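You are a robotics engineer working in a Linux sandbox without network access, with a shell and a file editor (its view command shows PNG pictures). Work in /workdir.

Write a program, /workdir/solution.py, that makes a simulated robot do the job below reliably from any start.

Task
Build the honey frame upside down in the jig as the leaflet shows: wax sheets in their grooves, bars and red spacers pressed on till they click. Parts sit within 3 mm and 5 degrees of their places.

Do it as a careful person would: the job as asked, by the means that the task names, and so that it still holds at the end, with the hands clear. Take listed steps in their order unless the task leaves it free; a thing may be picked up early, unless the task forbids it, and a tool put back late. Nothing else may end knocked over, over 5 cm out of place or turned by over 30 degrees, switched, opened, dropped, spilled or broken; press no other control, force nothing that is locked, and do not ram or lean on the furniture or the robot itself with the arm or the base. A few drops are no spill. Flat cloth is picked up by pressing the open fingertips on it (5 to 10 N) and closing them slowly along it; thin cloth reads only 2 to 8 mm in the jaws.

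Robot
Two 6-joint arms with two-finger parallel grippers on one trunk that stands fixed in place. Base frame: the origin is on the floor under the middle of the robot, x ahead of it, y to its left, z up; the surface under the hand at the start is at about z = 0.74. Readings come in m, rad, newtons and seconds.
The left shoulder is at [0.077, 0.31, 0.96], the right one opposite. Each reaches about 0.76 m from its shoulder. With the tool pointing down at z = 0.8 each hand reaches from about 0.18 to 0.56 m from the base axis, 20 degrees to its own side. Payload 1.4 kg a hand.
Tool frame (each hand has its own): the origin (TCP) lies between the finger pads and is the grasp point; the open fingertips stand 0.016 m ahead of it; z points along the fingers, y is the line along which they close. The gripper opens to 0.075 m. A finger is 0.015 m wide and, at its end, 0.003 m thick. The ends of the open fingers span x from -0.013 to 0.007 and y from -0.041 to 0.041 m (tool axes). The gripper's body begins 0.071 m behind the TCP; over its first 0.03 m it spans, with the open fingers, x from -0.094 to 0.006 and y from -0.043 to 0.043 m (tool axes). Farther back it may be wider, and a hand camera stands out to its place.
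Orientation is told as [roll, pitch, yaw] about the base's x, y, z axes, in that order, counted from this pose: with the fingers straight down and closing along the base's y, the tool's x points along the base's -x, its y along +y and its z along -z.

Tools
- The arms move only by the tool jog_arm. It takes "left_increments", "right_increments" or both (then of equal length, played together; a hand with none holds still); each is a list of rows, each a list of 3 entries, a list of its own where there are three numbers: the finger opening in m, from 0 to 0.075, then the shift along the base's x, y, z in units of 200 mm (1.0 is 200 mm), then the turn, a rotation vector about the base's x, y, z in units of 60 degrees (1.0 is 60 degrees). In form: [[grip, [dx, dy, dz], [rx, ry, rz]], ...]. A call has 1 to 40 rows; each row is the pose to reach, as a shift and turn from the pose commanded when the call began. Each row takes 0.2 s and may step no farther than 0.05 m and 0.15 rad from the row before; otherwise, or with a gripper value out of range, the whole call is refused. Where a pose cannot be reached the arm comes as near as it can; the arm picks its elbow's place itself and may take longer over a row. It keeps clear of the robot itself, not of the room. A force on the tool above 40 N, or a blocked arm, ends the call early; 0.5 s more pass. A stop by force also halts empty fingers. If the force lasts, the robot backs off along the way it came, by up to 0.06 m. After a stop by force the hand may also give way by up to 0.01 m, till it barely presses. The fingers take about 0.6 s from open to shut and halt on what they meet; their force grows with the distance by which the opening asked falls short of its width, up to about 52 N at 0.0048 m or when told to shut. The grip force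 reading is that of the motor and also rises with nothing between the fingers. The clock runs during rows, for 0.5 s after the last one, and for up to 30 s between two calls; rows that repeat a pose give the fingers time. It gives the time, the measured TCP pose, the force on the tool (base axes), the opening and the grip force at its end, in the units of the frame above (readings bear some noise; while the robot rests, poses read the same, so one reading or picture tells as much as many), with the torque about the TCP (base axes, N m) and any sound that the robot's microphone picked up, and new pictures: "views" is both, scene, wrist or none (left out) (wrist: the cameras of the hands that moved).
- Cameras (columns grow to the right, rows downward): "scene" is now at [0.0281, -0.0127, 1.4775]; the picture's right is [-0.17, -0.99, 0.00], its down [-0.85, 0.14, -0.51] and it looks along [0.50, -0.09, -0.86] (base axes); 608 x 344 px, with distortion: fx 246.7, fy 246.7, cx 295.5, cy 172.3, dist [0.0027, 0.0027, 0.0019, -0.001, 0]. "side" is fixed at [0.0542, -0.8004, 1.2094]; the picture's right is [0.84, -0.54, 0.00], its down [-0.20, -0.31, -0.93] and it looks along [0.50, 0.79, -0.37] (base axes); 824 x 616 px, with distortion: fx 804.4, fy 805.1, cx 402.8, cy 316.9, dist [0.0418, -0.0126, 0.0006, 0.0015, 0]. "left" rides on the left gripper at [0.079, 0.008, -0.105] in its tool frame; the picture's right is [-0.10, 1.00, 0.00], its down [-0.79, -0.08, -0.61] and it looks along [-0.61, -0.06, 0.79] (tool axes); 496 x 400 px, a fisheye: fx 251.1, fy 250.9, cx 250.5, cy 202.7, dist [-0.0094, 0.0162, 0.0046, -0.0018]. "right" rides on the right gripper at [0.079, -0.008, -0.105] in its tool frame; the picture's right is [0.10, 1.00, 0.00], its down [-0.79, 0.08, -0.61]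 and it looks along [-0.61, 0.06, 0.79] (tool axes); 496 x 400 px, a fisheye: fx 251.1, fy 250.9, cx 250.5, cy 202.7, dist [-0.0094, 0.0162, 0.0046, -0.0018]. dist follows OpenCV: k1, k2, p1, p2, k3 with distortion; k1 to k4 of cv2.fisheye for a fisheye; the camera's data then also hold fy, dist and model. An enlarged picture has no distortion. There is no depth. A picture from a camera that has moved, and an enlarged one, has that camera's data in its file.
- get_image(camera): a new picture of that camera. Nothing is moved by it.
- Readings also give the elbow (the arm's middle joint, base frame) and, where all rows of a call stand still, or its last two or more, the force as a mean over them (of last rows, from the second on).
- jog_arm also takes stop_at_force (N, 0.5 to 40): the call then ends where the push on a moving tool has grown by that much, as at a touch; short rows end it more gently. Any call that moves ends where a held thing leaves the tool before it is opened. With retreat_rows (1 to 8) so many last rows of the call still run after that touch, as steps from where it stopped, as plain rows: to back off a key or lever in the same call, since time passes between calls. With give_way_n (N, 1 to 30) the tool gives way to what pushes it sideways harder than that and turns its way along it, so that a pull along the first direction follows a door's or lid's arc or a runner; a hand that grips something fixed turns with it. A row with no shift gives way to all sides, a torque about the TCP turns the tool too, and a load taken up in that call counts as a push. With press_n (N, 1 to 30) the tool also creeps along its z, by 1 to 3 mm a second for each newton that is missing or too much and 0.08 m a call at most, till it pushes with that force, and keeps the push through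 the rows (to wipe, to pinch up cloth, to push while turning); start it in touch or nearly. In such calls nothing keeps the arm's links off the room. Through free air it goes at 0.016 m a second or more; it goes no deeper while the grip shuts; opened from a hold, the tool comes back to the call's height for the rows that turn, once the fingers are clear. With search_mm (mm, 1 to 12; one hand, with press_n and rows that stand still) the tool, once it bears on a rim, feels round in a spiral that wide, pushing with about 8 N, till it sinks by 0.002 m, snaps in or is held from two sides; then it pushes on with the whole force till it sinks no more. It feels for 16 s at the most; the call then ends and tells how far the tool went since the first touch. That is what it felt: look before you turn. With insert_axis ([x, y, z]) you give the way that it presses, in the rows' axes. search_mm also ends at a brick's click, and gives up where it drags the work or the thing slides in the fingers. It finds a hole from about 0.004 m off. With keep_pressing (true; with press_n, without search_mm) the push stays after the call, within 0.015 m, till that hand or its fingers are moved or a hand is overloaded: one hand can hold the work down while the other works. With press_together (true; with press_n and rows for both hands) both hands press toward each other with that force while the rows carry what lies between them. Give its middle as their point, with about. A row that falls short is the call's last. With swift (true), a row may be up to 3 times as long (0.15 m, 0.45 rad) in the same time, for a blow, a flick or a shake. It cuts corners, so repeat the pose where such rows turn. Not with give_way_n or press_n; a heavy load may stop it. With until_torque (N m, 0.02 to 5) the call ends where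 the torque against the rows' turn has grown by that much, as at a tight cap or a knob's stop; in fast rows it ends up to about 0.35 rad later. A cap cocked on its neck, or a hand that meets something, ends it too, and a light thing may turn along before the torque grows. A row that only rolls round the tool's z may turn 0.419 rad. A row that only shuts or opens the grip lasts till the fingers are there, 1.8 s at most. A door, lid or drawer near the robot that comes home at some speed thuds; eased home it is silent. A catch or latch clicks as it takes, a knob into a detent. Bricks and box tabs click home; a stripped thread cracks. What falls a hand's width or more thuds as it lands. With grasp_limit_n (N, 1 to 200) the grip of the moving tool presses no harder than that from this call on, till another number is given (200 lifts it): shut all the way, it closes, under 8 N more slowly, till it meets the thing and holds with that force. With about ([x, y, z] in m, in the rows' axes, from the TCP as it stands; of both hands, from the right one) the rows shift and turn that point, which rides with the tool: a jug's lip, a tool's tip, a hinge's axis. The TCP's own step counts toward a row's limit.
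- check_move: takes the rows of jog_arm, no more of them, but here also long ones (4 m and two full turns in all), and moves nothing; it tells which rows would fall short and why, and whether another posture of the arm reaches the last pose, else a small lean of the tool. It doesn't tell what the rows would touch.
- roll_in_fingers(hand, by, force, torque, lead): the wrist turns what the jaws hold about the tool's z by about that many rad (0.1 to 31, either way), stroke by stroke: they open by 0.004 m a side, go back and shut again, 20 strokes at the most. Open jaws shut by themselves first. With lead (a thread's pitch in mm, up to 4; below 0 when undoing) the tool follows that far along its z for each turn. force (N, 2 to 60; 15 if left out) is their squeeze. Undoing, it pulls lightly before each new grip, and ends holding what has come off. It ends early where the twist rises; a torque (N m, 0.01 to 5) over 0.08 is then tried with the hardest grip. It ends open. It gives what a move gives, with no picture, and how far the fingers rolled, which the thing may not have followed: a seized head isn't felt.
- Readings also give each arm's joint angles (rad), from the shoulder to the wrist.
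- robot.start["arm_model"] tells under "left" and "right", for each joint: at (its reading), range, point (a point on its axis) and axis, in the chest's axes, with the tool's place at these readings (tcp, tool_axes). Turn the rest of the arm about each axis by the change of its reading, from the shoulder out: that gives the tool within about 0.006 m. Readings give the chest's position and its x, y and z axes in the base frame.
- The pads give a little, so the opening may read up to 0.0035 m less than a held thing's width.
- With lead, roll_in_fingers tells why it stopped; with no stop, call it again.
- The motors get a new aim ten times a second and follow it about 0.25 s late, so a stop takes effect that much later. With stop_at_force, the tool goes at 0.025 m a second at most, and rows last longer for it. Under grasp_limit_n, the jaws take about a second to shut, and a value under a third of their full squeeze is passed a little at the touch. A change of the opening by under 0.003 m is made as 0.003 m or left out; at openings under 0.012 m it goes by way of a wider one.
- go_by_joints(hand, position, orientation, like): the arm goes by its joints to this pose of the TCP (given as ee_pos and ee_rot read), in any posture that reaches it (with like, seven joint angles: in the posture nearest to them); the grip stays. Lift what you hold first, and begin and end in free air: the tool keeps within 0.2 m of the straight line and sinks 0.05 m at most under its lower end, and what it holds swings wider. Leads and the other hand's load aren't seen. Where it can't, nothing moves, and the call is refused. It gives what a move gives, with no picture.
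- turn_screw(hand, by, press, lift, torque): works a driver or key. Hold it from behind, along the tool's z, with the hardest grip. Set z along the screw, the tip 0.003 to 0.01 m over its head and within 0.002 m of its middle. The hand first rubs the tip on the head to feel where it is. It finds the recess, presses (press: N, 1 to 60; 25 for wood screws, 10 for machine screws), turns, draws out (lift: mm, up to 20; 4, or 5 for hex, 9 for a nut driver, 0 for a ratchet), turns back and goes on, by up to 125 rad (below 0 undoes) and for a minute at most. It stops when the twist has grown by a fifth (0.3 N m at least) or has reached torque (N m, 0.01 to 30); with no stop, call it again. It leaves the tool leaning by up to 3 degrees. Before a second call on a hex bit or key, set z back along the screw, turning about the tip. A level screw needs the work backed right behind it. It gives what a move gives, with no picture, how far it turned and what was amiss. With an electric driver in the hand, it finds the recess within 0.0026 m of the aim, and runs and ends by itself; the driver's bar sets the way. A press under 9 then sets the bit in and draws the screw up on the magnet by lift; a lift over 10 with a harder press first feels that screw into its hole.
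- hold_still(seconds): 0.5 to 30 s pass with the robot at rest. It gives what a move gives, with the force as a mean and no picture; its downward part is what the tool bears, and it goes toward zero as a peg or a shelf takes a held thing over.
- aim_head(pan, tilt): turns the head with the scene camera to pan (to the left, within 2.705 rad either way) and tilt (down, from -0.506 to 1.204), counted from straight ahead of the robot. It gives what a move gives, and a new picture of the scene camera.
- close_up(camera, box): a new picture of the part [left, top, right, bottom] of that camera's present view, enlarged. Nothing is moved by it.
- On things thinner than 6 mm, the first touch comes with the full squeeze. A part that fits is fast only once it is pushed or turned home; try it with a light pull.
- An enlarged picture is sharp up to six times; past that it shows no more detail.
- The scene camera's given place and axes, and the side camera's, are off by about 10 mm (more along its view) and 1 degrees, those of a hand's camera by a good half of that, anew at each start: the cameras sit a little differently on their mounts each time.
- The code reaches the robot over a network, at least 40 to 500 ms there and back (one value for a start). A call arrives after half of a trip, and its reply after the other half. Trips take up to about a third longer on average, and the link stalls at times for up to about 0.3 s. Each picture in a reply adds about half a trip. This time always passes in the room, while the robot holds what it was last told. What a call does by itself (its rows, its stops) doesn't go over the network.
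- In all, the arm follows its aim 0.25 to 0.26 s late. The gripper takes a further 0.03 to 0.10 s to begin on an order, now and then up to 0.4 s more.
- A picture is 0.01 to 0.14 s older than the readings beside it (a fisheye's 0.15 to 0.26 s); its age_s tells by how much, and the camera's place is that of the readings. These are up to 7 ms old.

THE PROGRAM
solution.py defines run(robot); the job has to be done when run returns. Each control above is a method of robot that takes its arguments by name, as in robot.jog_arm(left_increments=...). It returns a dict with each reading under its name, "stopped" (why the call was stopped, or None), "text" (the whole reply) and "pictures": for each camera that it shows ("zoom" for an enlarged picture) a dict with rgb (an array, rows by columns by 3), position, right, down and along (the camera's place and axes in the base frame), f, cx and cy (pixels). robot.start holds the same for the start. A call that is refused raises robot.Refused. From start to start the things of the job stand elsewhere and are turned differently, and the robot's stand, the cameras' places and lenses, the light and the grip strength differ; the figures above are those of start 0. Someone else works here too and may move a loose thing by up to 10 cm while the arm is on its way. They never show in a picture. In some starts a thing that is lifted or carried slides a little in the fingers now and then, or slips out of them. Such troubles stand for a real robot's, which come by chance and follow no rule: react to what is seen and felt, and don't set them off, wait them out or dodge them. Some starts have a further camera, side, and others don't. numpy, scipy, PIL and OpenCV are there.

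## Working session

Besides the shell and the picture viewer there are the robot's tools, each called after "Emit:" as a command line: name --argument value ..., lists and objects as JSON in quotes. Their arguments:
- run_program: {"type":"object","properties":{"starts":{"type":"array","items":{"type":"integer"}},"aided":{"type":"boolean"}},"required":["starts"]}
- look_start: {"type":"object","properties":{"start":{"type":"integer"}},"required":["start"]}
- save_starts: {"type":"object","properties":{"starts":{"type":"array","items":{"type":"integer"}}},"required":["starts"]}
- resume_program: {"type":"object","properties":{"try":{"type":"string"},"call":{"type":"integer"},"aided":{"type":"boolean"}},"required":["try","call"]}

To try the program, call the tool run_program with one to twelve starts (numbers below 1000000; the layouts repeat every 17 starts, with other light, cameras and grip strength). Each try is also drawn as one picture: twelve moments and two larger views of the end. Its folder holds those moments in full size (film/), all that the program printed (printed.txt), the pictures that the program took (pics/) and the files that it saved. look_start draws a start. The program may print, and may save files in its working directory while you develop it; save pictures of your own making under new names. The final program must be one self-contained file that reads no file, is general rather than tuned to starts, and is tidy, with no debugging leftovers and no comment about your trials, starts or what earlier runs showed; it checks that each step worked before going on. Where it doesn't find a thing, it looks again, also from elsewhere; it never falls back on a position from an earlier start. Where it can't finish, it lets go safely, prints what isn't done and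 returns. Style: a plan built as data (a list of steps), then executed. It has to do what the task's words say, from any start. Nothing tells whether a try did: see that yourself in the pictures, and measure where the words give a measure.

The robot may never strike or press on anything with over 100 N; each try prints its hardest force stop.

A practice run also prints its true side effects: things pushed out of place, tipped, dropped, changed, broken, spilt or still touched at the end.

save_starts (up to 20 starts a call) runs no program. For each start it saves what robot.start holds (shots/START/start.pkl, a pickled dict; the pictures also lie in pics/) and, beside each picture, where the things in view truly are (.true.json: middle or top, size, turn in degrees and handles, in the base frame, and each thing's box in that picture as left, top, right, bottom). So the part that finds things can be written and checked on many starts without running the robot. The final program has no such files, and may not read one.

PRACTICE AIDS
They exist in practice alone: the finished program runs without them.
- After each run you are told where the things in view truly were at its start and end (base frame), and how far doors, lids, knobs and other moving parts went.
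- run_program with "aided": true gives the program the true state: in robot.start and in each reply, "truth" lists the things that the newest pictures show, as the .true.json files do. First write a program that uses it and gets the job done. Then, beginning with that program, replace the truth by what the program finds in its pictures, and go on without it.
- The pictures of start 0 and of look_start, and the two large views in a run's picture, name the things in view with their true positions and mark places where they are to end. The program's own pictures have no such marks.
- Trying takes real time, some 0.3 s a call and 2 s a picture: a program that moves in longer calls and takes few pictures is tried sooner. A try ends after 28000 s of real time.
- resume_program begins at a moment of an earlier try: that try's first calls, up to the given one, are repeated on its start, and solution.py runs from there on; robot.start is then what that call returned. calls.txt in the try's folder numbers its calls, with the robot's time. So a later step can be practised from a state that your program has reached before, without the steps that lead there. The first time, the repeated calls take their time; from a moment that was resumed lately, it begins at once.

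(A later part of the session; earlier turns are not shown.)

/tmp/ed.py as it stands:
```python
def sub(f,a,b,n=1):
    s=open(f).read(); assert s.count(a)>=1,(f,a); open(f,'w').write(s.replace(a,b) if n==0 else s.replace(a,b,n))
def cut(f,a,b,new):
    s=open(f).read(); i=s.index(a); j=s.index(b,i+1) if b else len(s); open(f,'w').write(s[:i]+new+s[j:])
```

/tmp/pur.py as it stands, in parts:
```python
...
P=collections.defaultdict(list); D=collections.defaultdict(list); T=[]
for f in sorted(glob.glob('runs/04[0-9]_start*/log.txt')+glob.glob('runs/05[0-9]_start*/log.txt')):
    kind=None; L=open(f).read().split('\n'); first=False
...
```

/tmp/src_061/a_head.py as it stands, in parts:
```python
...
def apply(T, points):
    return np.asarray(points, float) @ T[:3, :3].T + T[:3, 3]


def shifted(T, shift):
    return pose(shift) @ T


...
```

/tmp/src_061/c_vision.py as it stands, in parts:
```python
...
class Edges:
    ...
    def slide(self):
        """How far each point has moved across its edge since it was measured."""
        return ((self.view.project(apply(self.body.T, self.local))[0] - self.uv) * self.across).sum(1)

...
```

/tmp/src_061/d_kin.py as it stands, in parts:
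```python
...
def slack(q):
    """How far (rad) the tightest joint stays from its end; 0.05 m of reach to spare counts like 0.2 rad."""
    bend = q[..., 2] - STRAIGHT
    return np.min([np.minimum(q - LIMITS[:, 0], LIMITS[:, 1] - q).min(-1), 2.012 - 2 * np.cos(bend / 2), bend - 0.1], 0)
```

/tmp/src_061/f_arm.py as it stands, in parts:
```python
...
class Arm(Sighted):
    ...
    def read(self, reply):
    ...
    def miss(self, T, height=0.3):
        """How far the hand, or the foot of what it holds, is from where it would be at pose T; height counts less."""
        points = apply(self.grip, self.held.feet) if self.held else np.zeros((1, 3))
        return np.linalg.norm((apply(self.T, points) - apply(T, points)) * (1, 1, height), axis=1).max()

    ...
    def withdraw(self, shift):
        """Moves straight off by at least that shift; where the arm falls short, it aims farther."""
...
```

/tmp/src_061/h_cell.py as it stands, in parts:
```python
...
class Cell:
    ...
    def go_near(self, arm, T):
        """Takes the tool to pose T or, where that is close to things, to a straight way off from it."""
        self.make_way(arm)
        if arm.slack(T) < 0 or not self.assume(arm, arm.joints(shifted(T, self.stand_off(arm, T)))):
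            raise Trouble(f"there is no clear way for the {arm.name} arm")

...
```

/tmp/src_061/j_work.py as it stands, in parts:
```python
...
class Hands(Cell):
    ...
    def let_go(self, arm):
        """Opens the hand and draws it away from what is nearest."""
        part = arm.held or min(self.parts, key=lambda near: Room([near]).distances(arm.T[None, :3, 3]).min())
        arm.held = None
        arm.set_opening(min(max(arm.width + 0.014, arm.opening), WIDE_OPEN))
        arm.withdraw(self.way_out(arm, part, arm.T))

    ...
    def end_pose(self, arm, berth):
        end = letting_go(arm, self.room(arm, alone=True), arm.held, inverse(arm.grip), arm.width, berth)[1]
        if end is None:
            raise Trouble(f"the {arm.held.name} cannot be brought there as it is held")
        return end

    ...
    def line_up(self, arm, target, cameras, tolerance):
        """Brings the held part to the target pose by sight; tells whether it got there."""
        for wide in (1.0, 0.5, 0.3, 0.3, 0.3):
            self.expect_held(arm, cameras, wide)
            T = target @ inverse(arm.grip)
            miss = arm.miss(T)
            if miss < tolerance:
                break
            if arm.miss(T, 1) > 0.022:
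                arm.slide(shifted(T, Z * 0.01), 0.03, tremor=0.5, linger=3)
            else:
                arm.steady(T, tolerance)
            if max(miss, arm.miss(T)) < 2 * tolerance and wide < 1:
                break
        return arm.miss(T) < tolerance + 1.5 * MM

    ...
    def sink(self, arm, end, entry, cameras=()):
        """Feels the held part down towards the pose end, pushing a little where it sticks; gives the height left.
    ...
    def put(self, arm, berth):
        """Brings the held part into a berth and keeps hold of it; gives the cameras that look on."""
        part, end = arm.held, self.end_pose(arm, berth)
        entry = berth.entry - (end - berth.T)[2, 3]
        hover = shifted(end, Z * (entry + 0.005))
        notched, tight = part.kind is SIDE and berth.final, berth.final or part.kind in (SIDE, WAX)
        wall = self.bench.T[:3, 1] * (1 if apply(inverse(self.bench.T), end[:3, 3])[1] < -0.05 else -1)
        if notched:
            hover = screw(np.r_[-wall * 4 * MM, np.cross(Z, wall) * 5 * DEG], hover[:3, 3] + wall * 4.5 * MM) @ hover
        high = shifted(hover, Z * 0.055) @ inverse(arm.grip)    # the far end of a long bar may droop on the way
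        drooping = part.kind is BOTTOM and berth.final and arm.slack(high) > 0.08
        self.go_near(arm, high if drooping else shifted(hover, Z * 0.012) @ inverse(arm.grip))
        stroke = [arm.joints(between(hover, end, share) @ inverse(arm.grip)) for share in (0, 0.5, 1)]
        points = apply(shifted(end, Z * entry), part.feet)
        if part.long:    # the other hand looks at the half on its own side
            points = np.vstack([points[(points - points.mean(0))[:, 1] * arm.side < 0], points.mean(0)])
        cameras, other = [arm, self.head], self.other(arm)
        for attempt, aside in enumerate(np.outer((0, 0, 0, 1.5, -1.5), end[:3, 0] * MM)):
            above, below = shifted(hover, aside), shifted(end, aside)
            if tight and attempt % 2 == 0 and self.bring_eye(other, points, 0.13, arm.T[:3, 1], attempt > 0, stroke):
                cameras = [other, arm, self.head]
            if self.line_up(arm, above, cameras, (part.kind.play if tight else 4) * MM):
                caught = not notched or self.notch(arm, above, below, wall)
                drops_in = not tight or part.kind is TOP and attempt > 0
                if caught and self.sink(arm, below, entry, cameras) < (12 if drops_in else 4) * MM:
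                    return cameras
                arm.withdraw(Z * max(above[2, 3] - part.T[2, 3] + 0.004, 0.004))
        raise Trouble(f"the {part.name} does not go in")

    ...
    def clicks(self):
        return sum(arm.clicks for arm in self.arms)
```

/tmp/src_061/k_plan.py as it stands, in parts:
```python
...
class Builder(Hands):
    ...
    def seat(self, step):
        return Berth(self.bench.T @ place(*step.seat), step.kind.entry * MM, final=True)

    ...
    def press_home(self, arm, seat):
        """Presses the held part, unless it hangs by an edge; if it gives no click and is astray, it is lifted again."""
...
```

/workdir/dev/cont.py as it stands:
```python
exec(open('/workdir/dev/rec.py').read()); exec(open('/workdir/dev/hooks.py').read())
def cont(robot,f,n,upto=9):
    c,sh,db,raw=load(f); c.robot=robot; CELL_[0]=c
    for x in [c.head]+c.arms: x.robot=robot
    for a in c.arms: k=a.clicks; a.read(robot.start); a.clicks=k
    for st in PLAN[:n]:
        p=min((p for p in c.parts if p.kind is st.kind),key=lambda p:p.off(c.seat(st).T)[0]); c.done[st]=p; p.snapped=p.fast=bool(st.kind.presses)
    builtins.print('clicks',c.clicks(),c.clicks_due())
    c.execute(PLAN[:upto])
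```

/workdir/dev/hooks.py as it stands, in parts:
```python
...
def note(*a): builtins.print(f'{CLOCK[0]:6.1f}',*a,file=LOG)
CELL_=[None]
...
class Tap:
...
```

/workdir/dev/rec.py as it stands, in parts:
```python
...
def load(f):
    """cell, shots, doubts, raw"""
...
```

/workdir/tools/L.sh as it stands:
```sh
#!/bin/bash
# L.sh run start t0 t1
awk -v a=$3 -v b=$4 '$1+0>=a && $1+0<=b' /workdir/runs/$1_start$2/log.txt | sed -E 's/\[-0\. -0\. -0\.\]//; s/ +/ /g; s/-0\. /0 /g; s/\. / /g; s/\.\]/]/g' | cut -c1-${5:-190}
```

```bash
cd /workdir; tools/L.sh 061 285 1040 1260 165 | grep -v -e jaws -e "off " -e aim_here | head -70
```

```text
1041.6 slide l [-0.8 0.9 -1.8 0.4 0.3 -0.1] miss2.1 w9.2 F[2.5 -1 11.9] push 13
1043.6 slide l [-1.6 0.7 -2.7 0.5 0.3 -0.1] miss3.0 w9.2 F[1.2 0.4 15.9] push 17
1045.8 slide l [-1.4 1.9 -3.2 0.6 0.4 -0.1] miss3.4 w9.2 F[-0.5 0.5 18.1] push 21
1048.1 slide l [-2.8 1.8 -5.4 0.9 0.8 -0.2] miss5.5 w9.2 F[0.7 -0.1 22.7] push 25
1050.6 slide l [-2.8 3 -6 1.1 1.1 0 ] miss6.0 w9.2 F[0.6 0.2 24.9] push 29
1053.2 slide l [-3.5 3 -8.8 1.3 1.3 -0.1] miss7.4 w9.2 F[0.9 -2.4 26.3] push 31
1056.2 slide l [-3.9 4.3 -10.4 1.7 1.3 -0.1] miss9.1 w9.2 F[-2.4 -1.5 25.1] push 31
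1061.9 == press done clicks 3 
1066.6 slide l [-2.1 -1 -1.4 0.1 0.5 -0.2] miss2.4 w23.2 F[-1 1.3 -0.7]
1066.6 == let_go done 
1066.6 ### press side bar [0 0 0] r0.50@[0,0,100] w22 t25 k0
1069.6 slide l [0.7 -1.2 1.1 -0.2 -0.2 -0.2] miss1.5 w23.2 F[0 0.6 0.5]
1075.7 travel l 1 [0.32 -0.25 0.34 -0.34 0 0 ] [-5 -2 -8 -2 2 1] w23.2 F[1.7 1 0.3]
1083.3 travel r 1 [0.52 0.67 -0.53 -0.43 0.39 1.1 ] [1 2 -2 1 -6 -4] w44.0 F[-1.1 -0.2 -0.1]
1083.3 v066 r:0.81/211 d1.7 s:0.70/360 d1.2 | side bar 0.71 0.74/86 [0.3 0.3 20.4 0.1 -0.1 -0.2] mv0.5 f4 t0.5
1088.6 steady r [-0.2 -0.2 -0.8 -0.2 0 0 ] miss0.4 w44.0 F[-0.5 -0.3 -0.4] sag [0 1 -3 1 2 -0] 5s
1088.6 v067 r:0.79/200 d0.7 s:0.69/331 d0.5 | side bar 0.61 0.66/69 [0.3 0.3 20.3 0.1 -0.1 -0.4] mv0.1 f4 t0.5
1093.4 slide r [-0.6 0 -1.9 0 0.6 -0.2] miss0.8 w44.0 F[1.9 0.6 1.4]
1101.0 steady r [0.7 0.4 2.1 0.2 -0.3 0 ] miss1.0 w44.0 F[-1.1 -0.8 -0.7] sag [1 -2 0 0 2 0] 8s
1103.6 == grasp done 
1103.6 v068 r:0.83/119 d0.2 s:0.67/303 d0.7 | side bar 0.54 0.61/31 [0.1 0.1 20.2 0 0 -0.4] mv0.3 f12 t1.4
1108.0 slide r [-0.9 0.2 -1.3 -0.1 0.2 0 ] miss1.3 w21.3 F[4.1 2.1 7.8] push 7
1110.3 slide r [-1.3 0.2 -2.7 -0.2 0.3 0 ] miss2.1 w21.3 F[2.8 0.3 12.2] push 13
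1112.3 slide r [-2 0 -3.8 -0.1 0.6 0.1] miss3.3 w21.3 F[0 0.4 15 ] push 17
1114.5 slide r [-2.6 -1.3 -4.9 -0.2 1 0 ] miss5.1 w21.3 F[-3.2 -1.4 16.1] push 21
1116.9 slide r [-5.1 -1.2 -7.6 -0.3 1.3 0.1] miss8.2 w21.3 F[1.5 0.5 21.9] push 26
1119.8 slide r [-4 0.4 -6.6 0.4 1.5 0.1] miss7.3 w21.3 F[-2.3 -1.9 21.4] push 26
1124.9 == press done clicks 3 
1130.4 slide r [-0.2 1.2 0.2 0.2 0 0 ] miss1.2 w35.2 F[7.7 4.3 1.4]
1130.4 == let_go done 
1130.4 ### press side bar [0 0 0] l0.35@[0,0,80] w22 t5 k0
1133.9 slide r [-2.2 -0.2 -1.5 -0.1 0.5 -0.1] miss2.2 w35.2 F[-3.1 -0.9 -1.2]
1140.4 travel r 1 [-0.32 -0.25 0.34 -0.34 0 0 ] [3 -6 -1 -2 3 3] w35.2 F[2.1 0.6 1.6]
1148.0 travel l 1 [-0.42 0.73 -0.62 -0.12 -0.05 -1.13] [0 -2 5 -4 0 3] w44.2 F[-3.7 1.6 -1.5]
1148.0 v069 l:0.66/236 d0.0 s:0.71/344 d0.0 | side bar NOT 0.19 0.28/112 [0 173.5 20 0 0 0 ] mv0.0 f12 t1.1
1148.0 PRINT setback: the side bar is not seen where it should be
1159.5 travel l 1 [0.32 -0.25 0.34 -0.34 0 0 ] [0 -4 -2 5 1 -6] w44.2 F[2.4 -0.1 1.3]
1160.6 v070 s:0.78/355 d0.4 | side bar 0.84 0.89/57 [0.7 -173.4 20.2 0 -0.3 0.2] mv0.7 f3 t0.2
1160.6 v071 s:0.79/355 d0.2 | side bar 0.84 0.90/57 [0.7 -173.4 20.4 0 -0.4 0.4] mv0.8 f3 t0.2
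1160.6 v072 s:0.77/385 d0.3 | side bar 0.77 0.86/36 [0.3 0.3 20.3 0.1 -0.2 -0.1] mv0.5 f3 t0.2
1160.6 v073 s:0.76/324 d0.0 | side bar NOT 0.18 0.28/32 [0 173.5 20 0 0 0 ] mv0.0 f9 t0.5 stray side bar 3
1160.6 find side bar scene v074 False False | 0.30/-12@[-13,174,82]u1 0.30/-4@[221,237,11]u0 t0
1160.6 v075 s:0.75/437 d0.0 | wax sheet NOT 0.00 0.00/0 [0.1 86.8 32 -0.2 0.1 179.8] mv0.0 f9 t0.7
1160.6 find wax sheet scene v076 False False | t0
1160.6 v077 s:0.82/434 d0.5 | wax sheet 0.49 0.99/4 [0.2 -87.1 32.2 0.4 0.2 179.8] mv0.2 f9 t0.7
1160.6 v078 s:0.80/378 d0.6 s:0.71/383 d0.6 | bottom bar 0.82 0.94/98 [0.8 -0.2 149.3 0.1 -1.3 0.1] mv1.1 f3 t0.4
1160.6 ##### spacer SEAT [0 190.3 20.4 0 0 0 ] l0.42@[0,0,12] w37 t30 k0 t0.9
1177.0 travel l 1 [0.03 0.72 0.27 -0.71 -0.43 1.06] [2 5 -1 3 3 -6] w59.2 F[-2.3 0.6 1.5]
1177.0 v079 l:0.92/40 d3.8 s:0.81/53 d0.1 | spacer 0.86 0.91/70 [-103.3 231.1 0 0 0 -24.8] mv0.8 f4 t0.2
1182.0 steady l [0.6 0.8 0.3 0.1 0 0 ] miss1.0 w59.2 F[1.4 0.1 -0.4] sag [-1 -1 3 -3 -1 1] 5s
1184.4 slide l [0 0.3 -0.4 0.1 0 0 ] miss0.3 w59.2 F[0.1 0.9 2 ]
1195.8 steady l [-0.6 -0.3 -0.9 0.1 0 -0.1] miss0.7 w59.2 F[-1.2 0.3 -0.7] sag [1 -3 -4 2 -2 1] 11s
1198.5 == grasp done 
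1201.2 slide l [3 0.2 1.5 0.1 -0.7 0 ] miss3.3 w36.5 F[-1.1 0.1 -0.6]
1201.2 v080 l:0.81/86 d2.1 s:0.71/108 d0.2 | spacer 0.74 0.86/73 [-99.3 231.1 22.1 -0.3 -1.2 -25 ] mv1.0 f4 t0.2
1201.2 == lift done purchase 5.3 
1204.7 slide l [1.8 0.6 1.9 0 -0.4 0 ] miss2.1 w36.5 F[2 -0.7 -1.1]
1209.0 travel l 2 [0.06 0.75 0.05 -0.74 -0.47 1.52] [0 -5 5 5 8 -2] w36.5 F[-2.9 -1.8 1.6]
1217.6 travel r 2 [1.01 0.57 0.18 -1.48 -0.44 -1.29] [0 2 -3 5 4 3] w35.2 F[1.3 -1 1.6]
1217.6 v081 r:0.81/138 d2.6 l:0.60/129 d0.6 s:0.84/57 d0.9 | spacer 0.62 0.71/71 [-3.3 238.3 63.7 1.3 1.1 -0.4] mv1.4 f5 t0.5
1222.9 slide l [-1.4 1 -1.6 -0.2 0.3 0.1] miss1.9 w36.5 F[1.5 1.1 0.5]
1222.9 v082 r:0.63/148 d1.5 l:0.61/100 d1.9 s:0.88/53 d0.4 | spacer 0.38 0.52/38 [-3 192.4 44.1 -0.1 0.7 0.6] mv1.9 f20 t2.2 stray spacer 3
1234.2 steady l [0.1 0 1.2 -0.1 0.1 0.2] miss0.4 w36.5 F[-1.7 0.5 0 ] sag [-1 -1 1 -3 -1 -1] 11s
1234.2 v083 r:0.63/144 d0.6 l:0.79/75 d0.2 s:0.85/51 d0.8 | spacer 0.49 0.59/30 [-0.4 190.1 36.5 -1 0.4 0.2] mv0.5 f15 t1.6
1239.7 part [-1.5 190.3 28.3 0.1 0.3 0 ] w36.5 F[-1.6 0.7 -0.7]
1242.1 part [-0.8 191 22.7 0.1 -0.1 -0.2] w36.5 F[-3.8 0.3 1.1]
1244.3 part [-0.4 190 21.9 -0.3 -0.2 -0.1] w36.5 F[-5.6 0 2 ]
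1244.3 == put done purchase 6.0 
1253.2 travel r 2 [-0.32 -0.25 0.34 -0.34 0 0 ] [4 -8 3 -3 -2 -2] w35.2 F[0.1 0.3 -0.5]
1256.4 slide l [0.1 0.8 -1.7 0.6 0.1 0.1] miss1.2 w36.5 F[1 0.8 6.9] push 7
```

```bash
cd /workdir; tools/L.sh 061 285 812 1040 175 | grep -v -e jaws -e "off " -e aim_here -e "push [0-9]*$" -e travel| head -60; echo ......; tools/L.sh 061 285 1260 1666 175 | grep -e "###" -e heard -e PRINT -e "press done"
```

```text
 814.3 slide r [0.9 -0.5 1.2 -0.1 -0.2 -0.3] miss2.1 w9.2 F[8.1 1.4 0.4]
 825.2 v055 l:0.54/35 d8.0 l:0.72/11 d8.0 l:0.51/48 d8.0 r:0.83/100 d3.3 s:0.35/176 d1.0 s:0.33/133 d1.0 | bottom bar 0.50 0.59/163 [0.6 -4.1 188.1 -18.1 3.1 0.3] mv31.6 f30 t
 836.6 >> heard: pop
 836.6 slide r [0.1 -2.1 -0.5 -0.3 -0.5 0 ] miss2.3 w8.8 F[3.6 0.1 -0.5]
 836.6 v056 l:0.70/156 d6.8 l:0.41/50 d6.8 l:0.59/140 d6.8 r:0.90/105 d2.2 s:0.62/294 d1.3 s:0.60/218 d1.3 | bottom bar 0.82 0.86/110 [1 -1.3 174.6 -0.1 -1.2 -0.5] mv1.2 f5 t1
 844.3 steady r [-1 -0.3 0.6 -0.3 0.1 0 ] miss1.2 w8.8 F[-1.2 0.5 -1.1] sag [-1 0 -1 -4 3 -1] 8s
 844.3 v057 l:0.70/161 d2.1 l:0.65/66 d2.1 l:0.66/162 d2.1 r:0.82/105 d0.5 s:0.62/301 d0.7 s:0.56/221 d0.7 | bottom bar 0.80 0.85/121 [-0.5 -0.5 165.9 -0.3 -0.1 -0.1] mv0.9 f5
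 850.9 part [0.5 -2.1 158.8 0.1 0.1 -0.3] w8.8 F[-2.5 1.3 0.2]
 853.3 part [-0.5 -0.7 150.6 -0.1 0 -0.1] w8.8 F[1.5 -0.3 0.4]
 853.3 == put done purchase 3.0 
 875.2 >> heard: snap
 881.1 == press done clicks 3 
 885.6 slide r [0.9 0.6 2.2 0.2 -0.3 0 ] miss1.3 w22.7 F[1.7 -0.3 -0.2]
 885.6 == let_go done 
 885.6 PRINT done: press on the bottom bar
 885.6 ### press bottom bar [0 0 0] r0.86@[0,-20,4] w10 t25 k0
 888.2 slide r [-0.6 1.1 0.4 0.2 0 0 ] miss1.2 w31.8 F[-0.3 -0.6 -1.3]
 892.4 v058 r:0.59/152 d1.3 s:0.74/348 d0.5 s:0.71/383 d0.5 | bottom bar 0.80 0.86/117 [0.2 -0.1 150.3 0 -1.4 0.1] mv0.3 f4 t0.6
 898.3 steady r [-1.1 0.2 -1.4 -0.1 0.4 0.3] miss1.2 w31.8 F[-6.2 -2.2 -3.2] sag [-1 -3 1 -7 1 -3] 6s
 900.9 slide r [1.3 -0.3 2.5 0.3 0 -0.2] miss1.5 w31.8 F[0.2 -0.5 1.8]
 904.7 steady r [-0.6 -0.8 -1.2 -0.1 0.1 -0.2] miss1.1 w31.8 F[-0.7 0 -0.5] sag [0 -2 -3 -4 1 -1] 4s
 907.0 == grasp done 
 907.0 v059 r:0.79/49 d1.0 s:0.74/291 d1.1 s:0.67/355 d1.1 | bottom bar 0.85 0.89/91 [0.2 -0.4 150 0.1 -1.6 0.2] mv0.4 f4 t0.7
 934.3 == press done clicks 3 
 939.0 slide r [0.8 0 3.5 0.3 -0.7 0 ] miss1.3 w23.2 F[-4.8 -1 -2.2]
 939.0 == let_go done 
 939.0 ### press bottom bar [0 -173 0] r0.65@[0,-154,8] w10 t5 k1
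 941.7 slide r [3.1 0.9 3 0.3 -0.7 0.1] miss3.3 w32.3 F[-1.9 -1.5 -0.1]
 945.0 v060 r:0.82/249 d2.9 r:0.67/78 d2.9 s:0.77/383 d0.5 s:0.71/382 d0.5 | bottom bar 0.75 0.87/115 [0.1 0 150.4 0 -1.8 0.1] mv0.8 f4 t0.9
 951.9 steady r [-0.1 -0.7 0.2 0.1 -0.1 -0.1] miss0.7 w32.3 F[-1.5 0.3 -0.2] sag [1 1 -4 -1 0 -0] 7s
 951.9 v061 r:0.80/215 d0.6 r:0.78/58 d0.6 s:0.77/360 d0.1 s:0.72/384 d0.1 | bottom bar 0.70 0.87/111 [0.1 -0.1 150.4 0 -1.9 0.1] mv0.1 f4 t0.9
 957.1 slide r [-0.3 0.4 -0.4 0.1 -0.2 0 ] miss0.4 w32.3 F[0.9 0.3 1.5]
 961.0 steady r [-0.1 -0.4 -1.4 -0.1 0.1 0 ] miss0.6 w32.3 F[0 -0.4 0.2] sag [1 -1 -6 0 0 -1] 4s
 963.0 == grasp done 
 963.0 v062 r:0.76/162 d1.1 s:0.72/338 d0.1 s:0.72/383 d0.1 | bottom bar 0.69 0.91/86 [0 -0.4 150.6 -0.1 -2 0.1] mv0.4 f4 t0.7
 989.0 == press done clicks 3 
 993.3 slide r [0.4 0.7 1.6 0 -0.3 0 ] miss0.9 w23.0 F[0.8 -0.1 0.8]
 993.3 == let_go done 
 993.3 ### press bottom bar [0 173 0] l0.76@[0,154,4] w10 t20 k2
 996.1 slide r [-1.3 -1.7 0 -0.2 0.3 -0.2] miss2.2 w23.0 F[2.5 0.4 0.2]
1009.4 v063 l:0.86/121 d1.0 l:0.68/238 d1.0 s:0.80/386 d0.6 s:0.70/378 d0.6 | bottom bar 0.78 0.93/126 [0.2 -0.1 150.3 0 -1.9 0.1] mv2.6 f4 t0.8
1015.9 steady l [-1.1 0 -0.2 0.1 0.2 0 ] miss1.1 w31.5 F[-0.3 0.9 0.2] sag [1 0 -1 -2 -1 -1] 6s
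1015.9 v064 l:0.85/107 d1.3 l:0.67/226 d1.3 s:0.80/375 d0.3 s:0.72/368 d0.3 | bottom bar 0.75 0.90/125 [0.2 -0.1 150.3 0 -1.9 0 ] mv0.0 f4 t0.9
1021.1 slide l [0.3 0.7 0.9 -0.1 0 0.2] miss0.8 w31.5 F[1.3 -1.1 1.7]
1032.6 steady l [-0.5 0.9 -1.1 0 0.1 0.1] miss1.1 w31.5 F[0.9 -0.2 -1.1] sag [-2 -1 -5 1 -1 -0] 11s
1034.8 == grasp done 
1034.8 v065 l:0.83/34 d0.8 l:0.61/168 d0.8 s:0.81/374 d1.2 s:0.72/352 d1.2 | bottom bar 0.72 0.88/108 [0.1 0 150.2 0 -1.9 0 ] mv0.2 f4 t0.9
......
1261.3 >> heard: snap
1266.5 == press done clicks 4 
1271.2 PRINT done: press on the left spacer
1271.2 ### press spacer [0 0 14.8] poke l0.64@[1,2,22] w0 t15 k10
1315.0 == press done clicks 4 
1317.8 ### press spacer [0 0 10] l0.64@[0,0,12] w37 t25 k0
1373.4 == press done clicks 4 
1378.1 ### press side bar [0 0 0] l0.36@[0,0,100] w22 t10 k0
1422.3 >> heard: snap
1426.5 == press done clicks 5 
1428.2 >> heard: pop
1432.7 >> heard: snap
1432.7 ##### spacer via [-90 0 0 0 0 30] l0.01@[0,0,12] w37 t15 k0 t5.7
1501.2 ##### spacer SEAT [0 -190.3 20.4 0 0 0 ] r0.30@[0,0,12] w37 t35 k0 t0.5
1635.3 >> heard: snap
1641.1 == press done clicks 6 
1645.4 PRINT done: press on the right spacer
```

```bash
cd /workdir; tools/L.sh 061 287 655 740 175 | grep -v -e jaws -e "off " -e aim_here; echo; tools/L.sh 061 275 1040 1130 175 | grep -v -e jaws -e "off " -e aim_here
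```

```text
 671.3 travel l 3 [-0.15 0.56 -0.52 -0.17 -0.88 -1.35] [-4 -3 12 -11 13 6] w1.3 F[-4.6 -0.6 -3.1]
 678.4 travel r 1 [1.09 0.31 0.24 -1.48 -0.59 -0.93] [-4 3 2 8 6 2] w15.3 F[-1.6 -2.9 -0.3]
 678.4 v038 r:0.80/67 d1.9 l:0.92/52 d2.3 s:0.77/115 d0.8 | wax sheet 0.80 0.88/41 [-2.2 88.9 185.5 1 0.1 0.1] mv1.9 f5 t0.5
 681.5 slide l [-0.6 -0.3 -1.3 0.4 0.1 0 ] miss1.0 w1.3 F[-2.3 -0.1 -1.3]
 681.5 v039 r:0.84/84 d0.6 l:0.90/56 d0.8 s:0.79/116 d0.6 | wax sheet 0.76 0.86/45 [-1.2 87.3 173.8 0.5 0 -0.1] mv0.6 f5 t0.6
 686.6 steady l [0.6 -0.5 -4.6 0.3 0.3 -0.1] miss1.5 w1.3 F[3 0.5 -0.4] sag [1 -5 -3 3 -1 -0] 5s
 688.9 part [-0.8 86.6 160.5 0 -0.5 -0.2] w1.3 F[1.3 0 0.3]
 690.9 part [-2.2 89.7 154.1 0.6 0.9 0.1] [0 0 -1.2] w1.3 F[-3.3 -1.1 -0.5]
 693.3 part [-0.9 87.7 150.9 0 0.2 0 ] w1.3 F[-3.8 -1.1 -0.6]
 695.5 part [-1.4 86.5 150.3 -0.1 -0.3 0.1] w1.3 F[2.5 1.2 1.6]
 697.6 >> heard: pop
 697.6 part [-2.8 89.9 144.2 0.6 0.8 0.1] [0 0 -1.2] w1.3 F[-4.6 -0.7 -1.7]
 699.9 part [-1.8 86.5 140 0.1 0.1 -0.1] w1.3 F[2.7 0.1 0.8]
 699.9 v040 r:0.77/272 d1.4 l:0.85/57 d1.0 s:0.78/118 d0.6 | wax sheet 0.83 0.90/45 [-1.1 87.9 140.5 0.4 0.1 0 ] mv1.7 f5 t0.7
 703.5 >> heard: snap
 703.5 part [-0.2 88.2 135 0.1 0 0 ] w1.3 F[-2 -0.3 -0.6]
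 705.7 part [-0.9 88 131.3 0.2 0 -0.1] w1.3 F[2.1 -0.1 0.8]
 708.8 part [-1.5 88.3 108.4 0.1 0.4 0 ] w1.3 F[-4.6 -1 -2.1]
 708.8 v041 r:0.76/290 d0.6 l:0.76/76 d0.6 s:0.79/116 d1.3 | wax sheet 0.83 0.91/46 [-1.7 87.4 108.8 0.3 0.5 0 ] mv1.1 f5 t0.7
 713.1 part [-0.3 86.6 86.7 0.1 0.1 -0.2] w1.3 F[-2.6 -0.1 -1.6]
 713.1 v042 r:0.79/291 d0.4 l:0.72/78 d0.9 s:0.74/115 d0.4 | wax sheet 0.72 0.83/30 [0.4 87.2 86.8 -0.1 -0.1 -0.2] mv0.9 f5 t0.7
 717.6 part [-1.4 86.7 65.1 0.1 0.1 -0.1] w1.3 F[-3.9 -0.3 -0.2]
 717.6 v043 r:0.76/277 d0.6 l:0.62/9 d0.1 s:0.73/106 d0.4 | wax sheet 0.76 0.88/26 [-1.1 87.3 65 0.2 0 0 ] mv0.7 f5 t0.7
 722.0 part [0.2 88.4 44.4 0 0.1 0 ] w1.3 F[3.1 -0.2 -1.4]
 724.1 part [-1 86.1 40.8 0.1 -0.1 0 ] w1.3 F[-1.6 0.1 -1.2]
 724.1 == put done purchase 38.1 
 729.2 slide l [0.1 -0.3 3.5 0 -0.5 -0.2] miss1.1 w15.3 F[0.5 0.1 -0.4]
 729.2 == let_go done 
 729.2 v044 r:0.72/238 d0.7 l:0.79/127 d1.5 s:0.72/122 d0.5 | wax sheet 0.60 0.70/26 [0.2 87.1 32.1 0.2 0.1 0 ] mv0.3 f5 t0.7
 729.2 PRINT done: slide the left wax sheet into its grooves
 729.2 ##### wax sheet SEAT [0 -86.9 32 0 0 0 ] r0.40@[0,15,88] w2 t50 k0 t0.1
 736.6 travel l 1 [0.32 -0.25 0.34 -0.34 0 0 ] [2 -12 -3 0 -3 -3] w15.3 F[2.7 0 1 ]

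1044.4 steady r [1.7 -0.8 1.6 0.1 -0.4 0.1] miss2.2 w9.1 F[2.2 0.5 1.3] sag [-1 -1 -7 2 2 -0] 15s
1046.8 part [-1 0.3 161.8 0 0.2 0 ] w9.1 F[-7.6 -2.1 -2.8]
1049.2 part [-0.2 0 154.5 0 0.3 0 ] w9.1 F[4.1 1.4 0.6]
1051.5 >> heard: snap
1051.5 part [-0.6 0 149.6 -0.1 0.2 -0.1] w9.1 F[3.3 0.1 1.1]
1051.5 == put done purchase 4.7 
1057.8 travel l 1 [0.32 -0.25 0.34 -0.34 0 0 ] [0 -2 -2 0 1 -2] w22.4 F[1 -0.7 -0.5]
1060.8 slide r [-0.6 0.5 -1.4 -0.3 0 0.1] miss1.5 w9.1 F[-0.3 -0.3 5.7] push 7
1062.7 slide r [0.3 -1.9 -2.2 -0.5 0 -0.2] miss2.7 w9.1 F[2.4 1.4 12.5] push 13
1064.7 slide r [-0.5 -1.7 -3 -0.8 0.2 -0.1] miss2.7 w9.1 F[-3.1 -0.8 14.7] push 17
1066.8 >> heard: pop
1066.8 slide r [-0.6 -2.2 -3.8 -0.8 0.4 0.1] miss3.4 w9.1 F[-1.4 -0.9 17.6] push 21
1069.0 slide r [-1.4 -2.7 -4.9 -1.1 0.5 0.1] miss4.5 w9.1 F[0.7 0.7 21.6] push 25
1071.4 slide r [-2.2 -3.6 -6.5 -1.2 0.6 0 ] miss5.7 w9.1 F[-0.7 -0.3 24 ] push 29
1074.0 slide r [-2 -5 -7.7 -1.2 1 0 ] miss6.9 w9.1 F[-3.8 0.4 24.9] push 29
1077.5 slide r [1 -1.3 -6.4 -0.9 -0.2 0.2] miss3.4 w9.1 F[-1.5 -2.8 26.1] push 31
1082.3 == press done clicks 3 
1082.3 v067 r:0.84/145 d1.7 s:0.72/276 d3.1 s:0.71/314 d3.1 | bottom bar 0.66 0.84/101 [0.8 -0.1 150.2 0 0.1 -0.1] mv1.8 f4 t0.7
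1085.5 >> heard: snap
1088.5 slide r [-0.3 -1.5 0.7 0 0.1 -0.1] miss1.6 w23.1 F[-2.1 -0.9 -2.1]
1088.5 == let_go done 
1088.5 PRINT done: press on the bottom bar
1088.5 ##### spacer SEAT [0 190.3 20.4 0 0 0 ] l1.01@[0,0,12] w37 t25 k0 t1.1
1091.7 slide r [2.5 0.3 4.1 0.3 -0.6 -0.1] miss2.8 w23.1 F[3.5 0.7 0.7]
1098.0 travel r 1 [-0.32 -0.25 0.34 -0.34 0 0 ] [4 -7 -8 0 1 -2] w23.1 F[4 -0.8 3.1]
1106.4 travel l 1 [0.46 0.84 -0.09 -0.83 -0.47 1.77] [-2 -2 3 3 5 -5] w59.2 F[-3.3 -2.1 0.9]
1106.4 v068 l:0.85/27 d1.3 s:0.89/53 d0.1 | spacer 0.76 0.83/51 [59.2 441.2 0 0 0 14.8] mv1.8 f3 t0.1
1109.5 slide l [-0.9 0.4 -0.7 0 0.1 -0.1] miss1.0 w59.2 F[-5 -4.7 0.4]
1109.5 v069 l:0.90/33 d0.4 s:0.89/53 d0.1 | spacer 0.75 0.83/58 [59.4 441.3 0 0 0 14.6] mv0.1 f3 t0.1
1112.8 slide l [-0.4 -0.1 1.3 0.1 0.2 0 ] miss0.6 w59.2 F[-1 -0.5 1.5]
1116.5 steady l [-0.6 0.5 -1.4 0 -0.1 0 ] miss0.9 w59.2 F[1.2 1.8 -0.5] sag [-1 -1 -2 3 0 1] 4s
1118.6 == grasp done 
1121.2 slide l [0.3 -1.4 -0.6 0.1 0.2 -0.2] miss1.5 w40.3 F[-1.2 -0.6 0.1]
1121.2 v070 l:0.88/32 d1.4 s:0.91/46 d0.1 | spacer 0.75 0.81/65 [59 440.7 19.4 0.4 -0.5 14.8] mv0.7 f3 t0.1
1121.2 == lift done purchase 6.1 
1121.2 PRINT setback: the spacer cannot be brought there as it is held
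1124.7 v071 s:0.84/354 d2.4 | side bar 0.86 0.92/58 [0.3 -173.4 20.3 0.1 -0.4 0 ] mv0.4 f3 t0.2
1124.7 ##### spacer via [-90 0 0 0 0 120] l0.00@[-1,1,11] w40 t25 k0 t8.0
```

```bash
cd /workdir; tools/L.sh 061 285 765 826 260; python3 /tmp/pur.py | tail -1 | cut -c1-10; for d in runs/061_* runs/059_*; do awk '/##### bottom bar/{h=$0; f=1} f&&/lift done/{l=1; p=$NF} l&&/travel/{print FILENAME, $3, $4, $(NF-3), "purch", p; match(h,/[lr][0-9.]+@.*k[0-9]+/); print "    " substr(h,RSTART,RLENGTH); exit}' $d/log.txt | tr '\n' ' '; echo; done | sed 's#runs/##; s#/log.txt##'
```

```text
 765.5 jaws r 15 w15.2 F[2.3 0.1 0 ] 0.0
 769.1 slide r [0.6 1.3 0.6 0.1 0 0 ] miss1.5 w15.2 F[1.6 0 0.3]
 769.1 == let_go done 
 769.1 v051 l:0.66/290 d0.8 r:0.73/121 d1.8 s:0.75/176 d1.4 | wax sheet 0.57 0.65/29 [0.3 -87.2 32.3 -0.4 -0.5 -180 ] mv0.5 f5 t0.7
 769.1 PRINT done: slide the right wax sheet into its grooves
 769.1 ##### bottom bar SEAT [0 0 150 0 0 0] r0.73@[0,-60,4] w10 t36 k6 t1.9
 780.4 travel l 1 [0.32 -0.25 0.34 -0.34 0 0 ] [1 -5 5 -6 0 -0] w22.5 F[-0.4 -1.2 -2 ]
 781.5 aim_here l [-1 0 0 0 0 -1]
 781.5 off r goal [0 0 20] 17 35
 781.5 off r start [0 0 10] 20 28
 783.8 slide r [0.2 0.5 4.6 0.3 -0.2 -0.1] miss1.5 w31.2 F[-1.6 0.3 -0.1]
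 789.3 travel r 2 [0.27 1.16 -0.83 -0.67 0.57 1.34] [-2 -9 13 -14 7 2] w31.2 F[-8.8 -1.3 0 ]
 789.3 v052 r:0.94/65 d3.1 s:0.80/188 d1.8 s:0.78/197 d1.8 | bottom bar 0.83 0.86/142 [140.2 -0.4 10.3 0.1 -1 0 ] mv1.8 f4 t0.4
 793.3 slide r [-1.2 1 -4.1 0 0.3 -0.1] miss2.0 w31.2 F[-1.2 0.1 0.3]
 793.3 v053 r:0.85/155 d0.5 s:0.80/178 d0.1 s:0.77/197 d0.1 | bottom bar 0.82 0.86/112 [140.3 -0.4 10.1 0.2 -1.3 0 ] mv0.2 f4 t0.5
 799.2 steady r [-0.8 0.4 -3.1 0 0.2 0.1] miss1.3 w31.2 F[5 1.2 -0.1] sag [0 -3 -3 1 2 -2] 6s
 801.6 slide r [0.1 -0.9 3.1 0.1 0 -0.1] miss1.3 w31.2 F[-1.4 -0.8 1.4]
 805.4 steady r [-0.5 0.2 -0.2 0.1 0.1 0 ] miss0.6 w31.2 F[3.9 -0.2 0 ] sag [0 -3 -3 1 0 -2] 4s
 807.4 jaws r 0 w9.2 F[0.8 0.4 0.3] 36.2
 807.4 == grasp done 
 810.0 slide r [1.7 0.3 4.4 0.1 -0.4 -0.2] miss2.9 w9.2 F[6.5 0.8 -1 ]
 810.0 v054 r:0.80/128 d1.4 s:0.83/190 d0.3 s:0.82/209 d0.3 | bottom bar 0.87 0.93/103 [143.8 -0.4 35.4 0.2 -10.7 -0.1] mv1.4 f4 t0.5
 810.0 == lift done purchase 3.1 
 810.0 off r start [0 0 10] 24 34
 814.3 slide r [0.9 -0.5 1.2 -0.1 -0.2 -0.3] miss2.1 w9.2 F[8.1 1.4 0.4]
 819.5 travel r 2 [0.35 0.57 -0.42 -0.41 0.61 1.23] [-1 -4 6 -3 -6 2] w8.8 F[5.6 1.1 0.9]
 825.2 travel l 1 [-0.56 -0.36 0.95 -1.6 0.21 0.48] [5 -6 -5 10 -2 -4] w22.5 F[2.8 0.1 0.6]
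 825.2 v055 l:0.54/35 d8.0 l:0.72/11 d8.0 l:0.51/48 d8.0 r:0.83/100 d3.3 s:0.35/176 d1.0 s:0.33/133 d1.0 | bottom bar 0.50 0.59/163 [0.6 -4.1 188.1 -18.1 3.1 0.3] mv31.6 f30 t5.1 stray bottom bar 3
46 [(np.fl
061_start275 r 2 w9.1 purch 4.7     r0.87@[0,-60,4] w10 t32 k12 
061_start276 r 2 w9.2 purch 3.7     r0.64@[0,-60,4] w10 t36 k7 
061_start277 l 2 F[8.7 purch 4.9     l0.77@[0,40,4] w10 t32 k12 
061_start278 r 1 w9.0 purch 4.3     r1.08@[0,-110,9] w10 t15 k11 
061_start280 r 2 w9.0 purch 4.7     r0.56@[0,-110,9] w10 t25 k0 
061_start281 l 2 w9.1 purch 4.0     l0.58@[0,135,8] w10 t25 k0 
061_start282 r 2 w9.0 purch 3.9     r0.35@[0,-20,9] w10 t25 k1 
061_start285 r 2 w8.8 purch 3.1     r0.73@[0,-60,4] w10 t36 k6 
061_start286 r 2 w9.0 purch 4.9     r0.32@[0,-20,9] w10 t25 k0 
061_start287 l 2 w9.2 purch 4.2     l0.83@[0,60,4] w10 t37 k12 
061_start289 r 2 w9.2 purch 4.0     r0.86@[0,-60,4] w10 t32 k12 
061_start295 r 1 w8.8 purch 4.6     r1.11@[0,-110,11] w10 t32 k12 
059_start223 l 2 w9.2 purch 4.5     l0.87@[0,135,4] w10 t27 k12 
059_start225 r 2 w9.3 purch 4.9     r0.71@[0,-110,4] w10 t16 k7 
059_start226 l 2 w8.6 purch 3.5     l0.90@[0,85,4] w10 t32 k12 
059_start228 l 3 w9.0 purch 4.8     l0.66@[0,154,11] w10 t35 k1 
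059_start232 r 2 w9.2 purch 4.7     r0.75@[0,-20,8] w10 t32 k12 
059_start233 r 2 w9.2 purch 4.2     r0.81@[0,-60,4] w10 t41 k12 

059_start237 l 2 w9.0 purch 4.8     l1.22@[0,154,11] w10 t37 k12 
059_start243 l 2 w9.2 purch 4.6     l0.71@[0,40,4] w10 t32 k11 
059_start253 l 2 w9.2 purch 4.4     l0.77@[0,40,4] w10 t37 k12 
059_start256 r 2 w9.0 purch 4.5     r0.82@[0,-110,11] w10 t40 k6 
059_start273 r 1 w0.0 purch 3.8     r0.81@[0,-110,9] w10 t26 k6 
```

```bash
cd /workdir/src; cat > /tmp/e62.py <<'E'
exec(open('/tmp/ed.py').read())
sub('j_work.py','''            if arm.miss(T, 1) > 0.022:
                arm.slide(''','''            if arm.miss(T, 1) > 0.022:
                droop = (apply(target, arm.held.feet) - apply(arm.held.T, arm.held.feet))[:, 2].max()
                if droop > 0:    # an end that hangs low would catch on what is beside it
                    arm.withdraw(Z * (droop + 0.008))
                arm.slide(''')
sub('j_work.py','''        drooping = part.kind is BOTTOM and berth.final and arm.slack(high) > 0.08
        self.go_near(arm, high if drooping else''','''        from_high = part.kind is BOTTOM and berth.final and arm.slack(high) > 0.08
        self.go_near(arm, high if from_high else''')
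E
python3 /tmp/e62.py; cd ..; grep -n -A12 " 825.2 s" runs/061_start285/calls.txt | head -14; cat > solution.py <<'E'
exec(open('/workdir/dev/cont.py').read())
SETBACKS=4
def run(robot):
    c,sh,db,raw=load('/workdir/runs/061_start285/v055.pkl'); robot=Tap(robot); c.robot=robot; CELL_[0]=c
    for x in [c.head]+c.arms: x.robot=robot
    for a in c.arms: k=a.clicks; a.read(robot.start); a.clicks=k
    for st in PLAN[:6]:
        p=min((p for p in c.parts if p.kind is st.kind),key=lambda p:p.off(c.seat(st).T)[0]); c.done[st]=p; p.snapped=p.fast=bool(st.kind.presses)
    arm=c.arms[1]; seat=c.seat(PLAN[6]); end=c.end_pose(arm,seat)
    note('lined up',c.line_up(arm,shifted(end,Z*0.015),[c.arms[0],arm,c.head],1.3*MM),c.clicks())
    c.sink(arm,end,seat.entry); c.press_home(arm,seat); c.let_go(arm); note('clicks',c.clicks())
E
```

```text
372:372 825.2 s jog_arm
373-373 825.6 s close_up
374-374 826.0 s close_up
375-375 826.5 s close_up
376-376 827.0 s close_up
377-377 827.4 s close_up
378-378 827.9 s close_up
379-379 836.6 s jog_arm
380-380 836.9 s close_up
381-381 837.4 s close_up
382-382 837.8 s close_up
383-383 838.3 s close_up
384-384 838.8 s close_up
```

Emit:
resume_program --try "061_start285" --call 378

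```text
start 285: the program ran to its end; ended at 914 s after 46 calls; force stops 0; side effects: none; picture: runs/062_start285/film.png
truly, at the start (base frame, m): grooved top bar middle [0.548, -0.041, 0.748], turned -88.0 degrees; wax foundation sheet middle [0.451, -0.385, 0.804], turned -90.0 degrees; wax foundation sheet middle [0.509, -0.385, 0.804], turned -90.0 degrees; side bar middle [0.54, 0.355, 0.816], turned -90.0 degrees; side bar middle [0.54, 0.305, 0.816], turned -90.0 degrees; side bar middle [0.54, 0.255, 0.816], turned -90.0 degrees; thin bottom bar middle [0.605, -0.03, 0.755], turned -90.0 degrees; frame spacer middle [0.362, 0.201, 0.747], turned 65.0 degrees; frame spacer middle [0.47, 0.308, 0.747], turned 29.0 degrees
truly, at the end (base frame, m): grooved top bar middle [0.465, -0.03, 0.768], turned -90.0 degrees; wax foundation sheet middle [0.465, 0.056, 0.83], turned 90.0 degrees; wax foundation sheet middle [0.465, -0.116, 0.83], turned 90.0 degrees; side bar middle [0.464, 0.144, 0.83], turned -89.0 degrees; side bar middle [0.465, -0.03, 0.83], turned -90.0 degrees; side bar middle [0.465, -0.203, 0.83], turned -90.0 degrees; thin bottom bar middle [0.465, -0.03, 0.895], turned -90.0 degrees; frame spacer middle [0.362, 0.201, 0.747], turned 65.0 degrees; frame spacer middle [0.47, 0.308, 0.747], turned 29.0 degrees; honey frame leaflet middle [0.786, 0.023, 0.873], turned -73.0 degrees
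```

```bash
cd /workdir; tools/L.sh 062 285 0 1080 230 | grep -v "push [0-9]*$"
```

```text
 827.9 >> 4.34 times; it has an f, cx and cy of its own
 827.9 >> 4.34 times; it has an f, cx and cy of its own
 827.9 v001 l:0.54/34 d8.1 l:0.75/11 d8.1 l:0.50/48 d8.1 r:0.82/98 d2.7 s:0.35/178 d1.1 s:0.33/130 d1.1 | bottom bar 0.51 0.65/162 [0.5 -4.2 188.1 -18.1 3.1 0.2] mv31.9 f30 t6.0 stray bottom bar 3
 840.4 slide r [-1 -1.5 -1.7 -0.2 0.3 -0.1] miss2.5 w8.8 F[1.9 -0.6 2.1]
 844.6 slide r [0 -1.7 -2.2 -0.1 -0.3 0 ] miss1.9 w8.8 F[4.5 0.6 0.3]
 844.6 v002 l:0.72/159 d7.7 l:0.67/56 d7.7 l:0.61/141 d7.7 r:0.89/108 d1.3 s:0.63/292 d0.7 s:0.69/207 d0.7 | bottom bar 0.78 0.86/107 [0.3 0.5 172.7 -0.4 -0.8 -0.3] mv2.3 f5 t1.3
 860.2 steady r [-0.3 -0.8 -2.8 -0.3 0.5 -0.2] miss1.7 w8.8 F[2 0.3 -0.9] sag [0 -2 -5 0 6 2] 16s
 860.2 v003 l:0.72/162 d1.4 l:0.80/67 d1.4 l:0.67/174 d1.4 r:0.83/98 d0.5 s:0.63/304 d0.5 s:0.60/213 d0.5 | bottom bar 0.83 0.87/136 [0.4 -1.3 162 -0.4 0.3 -0.5] mv0.7 f5 t1.3
 868.2 steady r [-0.1 0.6 -0.9 0 -0.1 0 ] miss0.6 w8.8 F[-0.7 0.3 -0.2] sag [-1 -2 -7 4 6 3] 8s
 868.2 v004 l:0.71/167 d0.6 l:0.80/60 d0.6 l:0.65/146 d0.6 r:0.83/94 d0.9 s:0.61/302 d0.1 s:0.63/220 d0.1 | bottom bar 0.82 0.89/125 [0.5 -0.2 164 0 -0.2 0 ] mv0.9 f5 t1.3
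 868.2 lined up True 3
 874.8 part [0.7 0.8 160 0.1 0 0.1] w8.8 F[1.9 0.1 1.2]
 877.3 part [0.9 0 156.6 0.2 0.1 0.1] w8.8 F[1.8 0.2 1.7]
 879.7 part [0.8 -0.7 153.5 0 -0.1 0 ] w8.8 F[1.8 -0.6 0.4]
 882.1 part [0.4 -1.2 150.5 0.1 0 0 ] w8.8 F[-0.5 1.5 0.4]
 887.9 travel l 1 [0.32 -0.25 0.34 -0.34 0 0 ] [-5 10 8 -9 1 6] w22.5 F[-0.8 -1.3 -1.5]
 888.9 aim_here l [-2 -2 2 -2 2 -0]
 903.9 >> heard: snap
 909.8 == press done clicks 4 
 911.4 jaws r 23 w22.7 F[-2 0.3 -0.6] 0.1
 914.2 slide r [0.6 0.4 3.5 0.2 -0.2 0.1] miss1.3 w22.7 F[1.8 -0.4 -0.9]
 914.2 == let_go done 
 914.2 clicks 4
```

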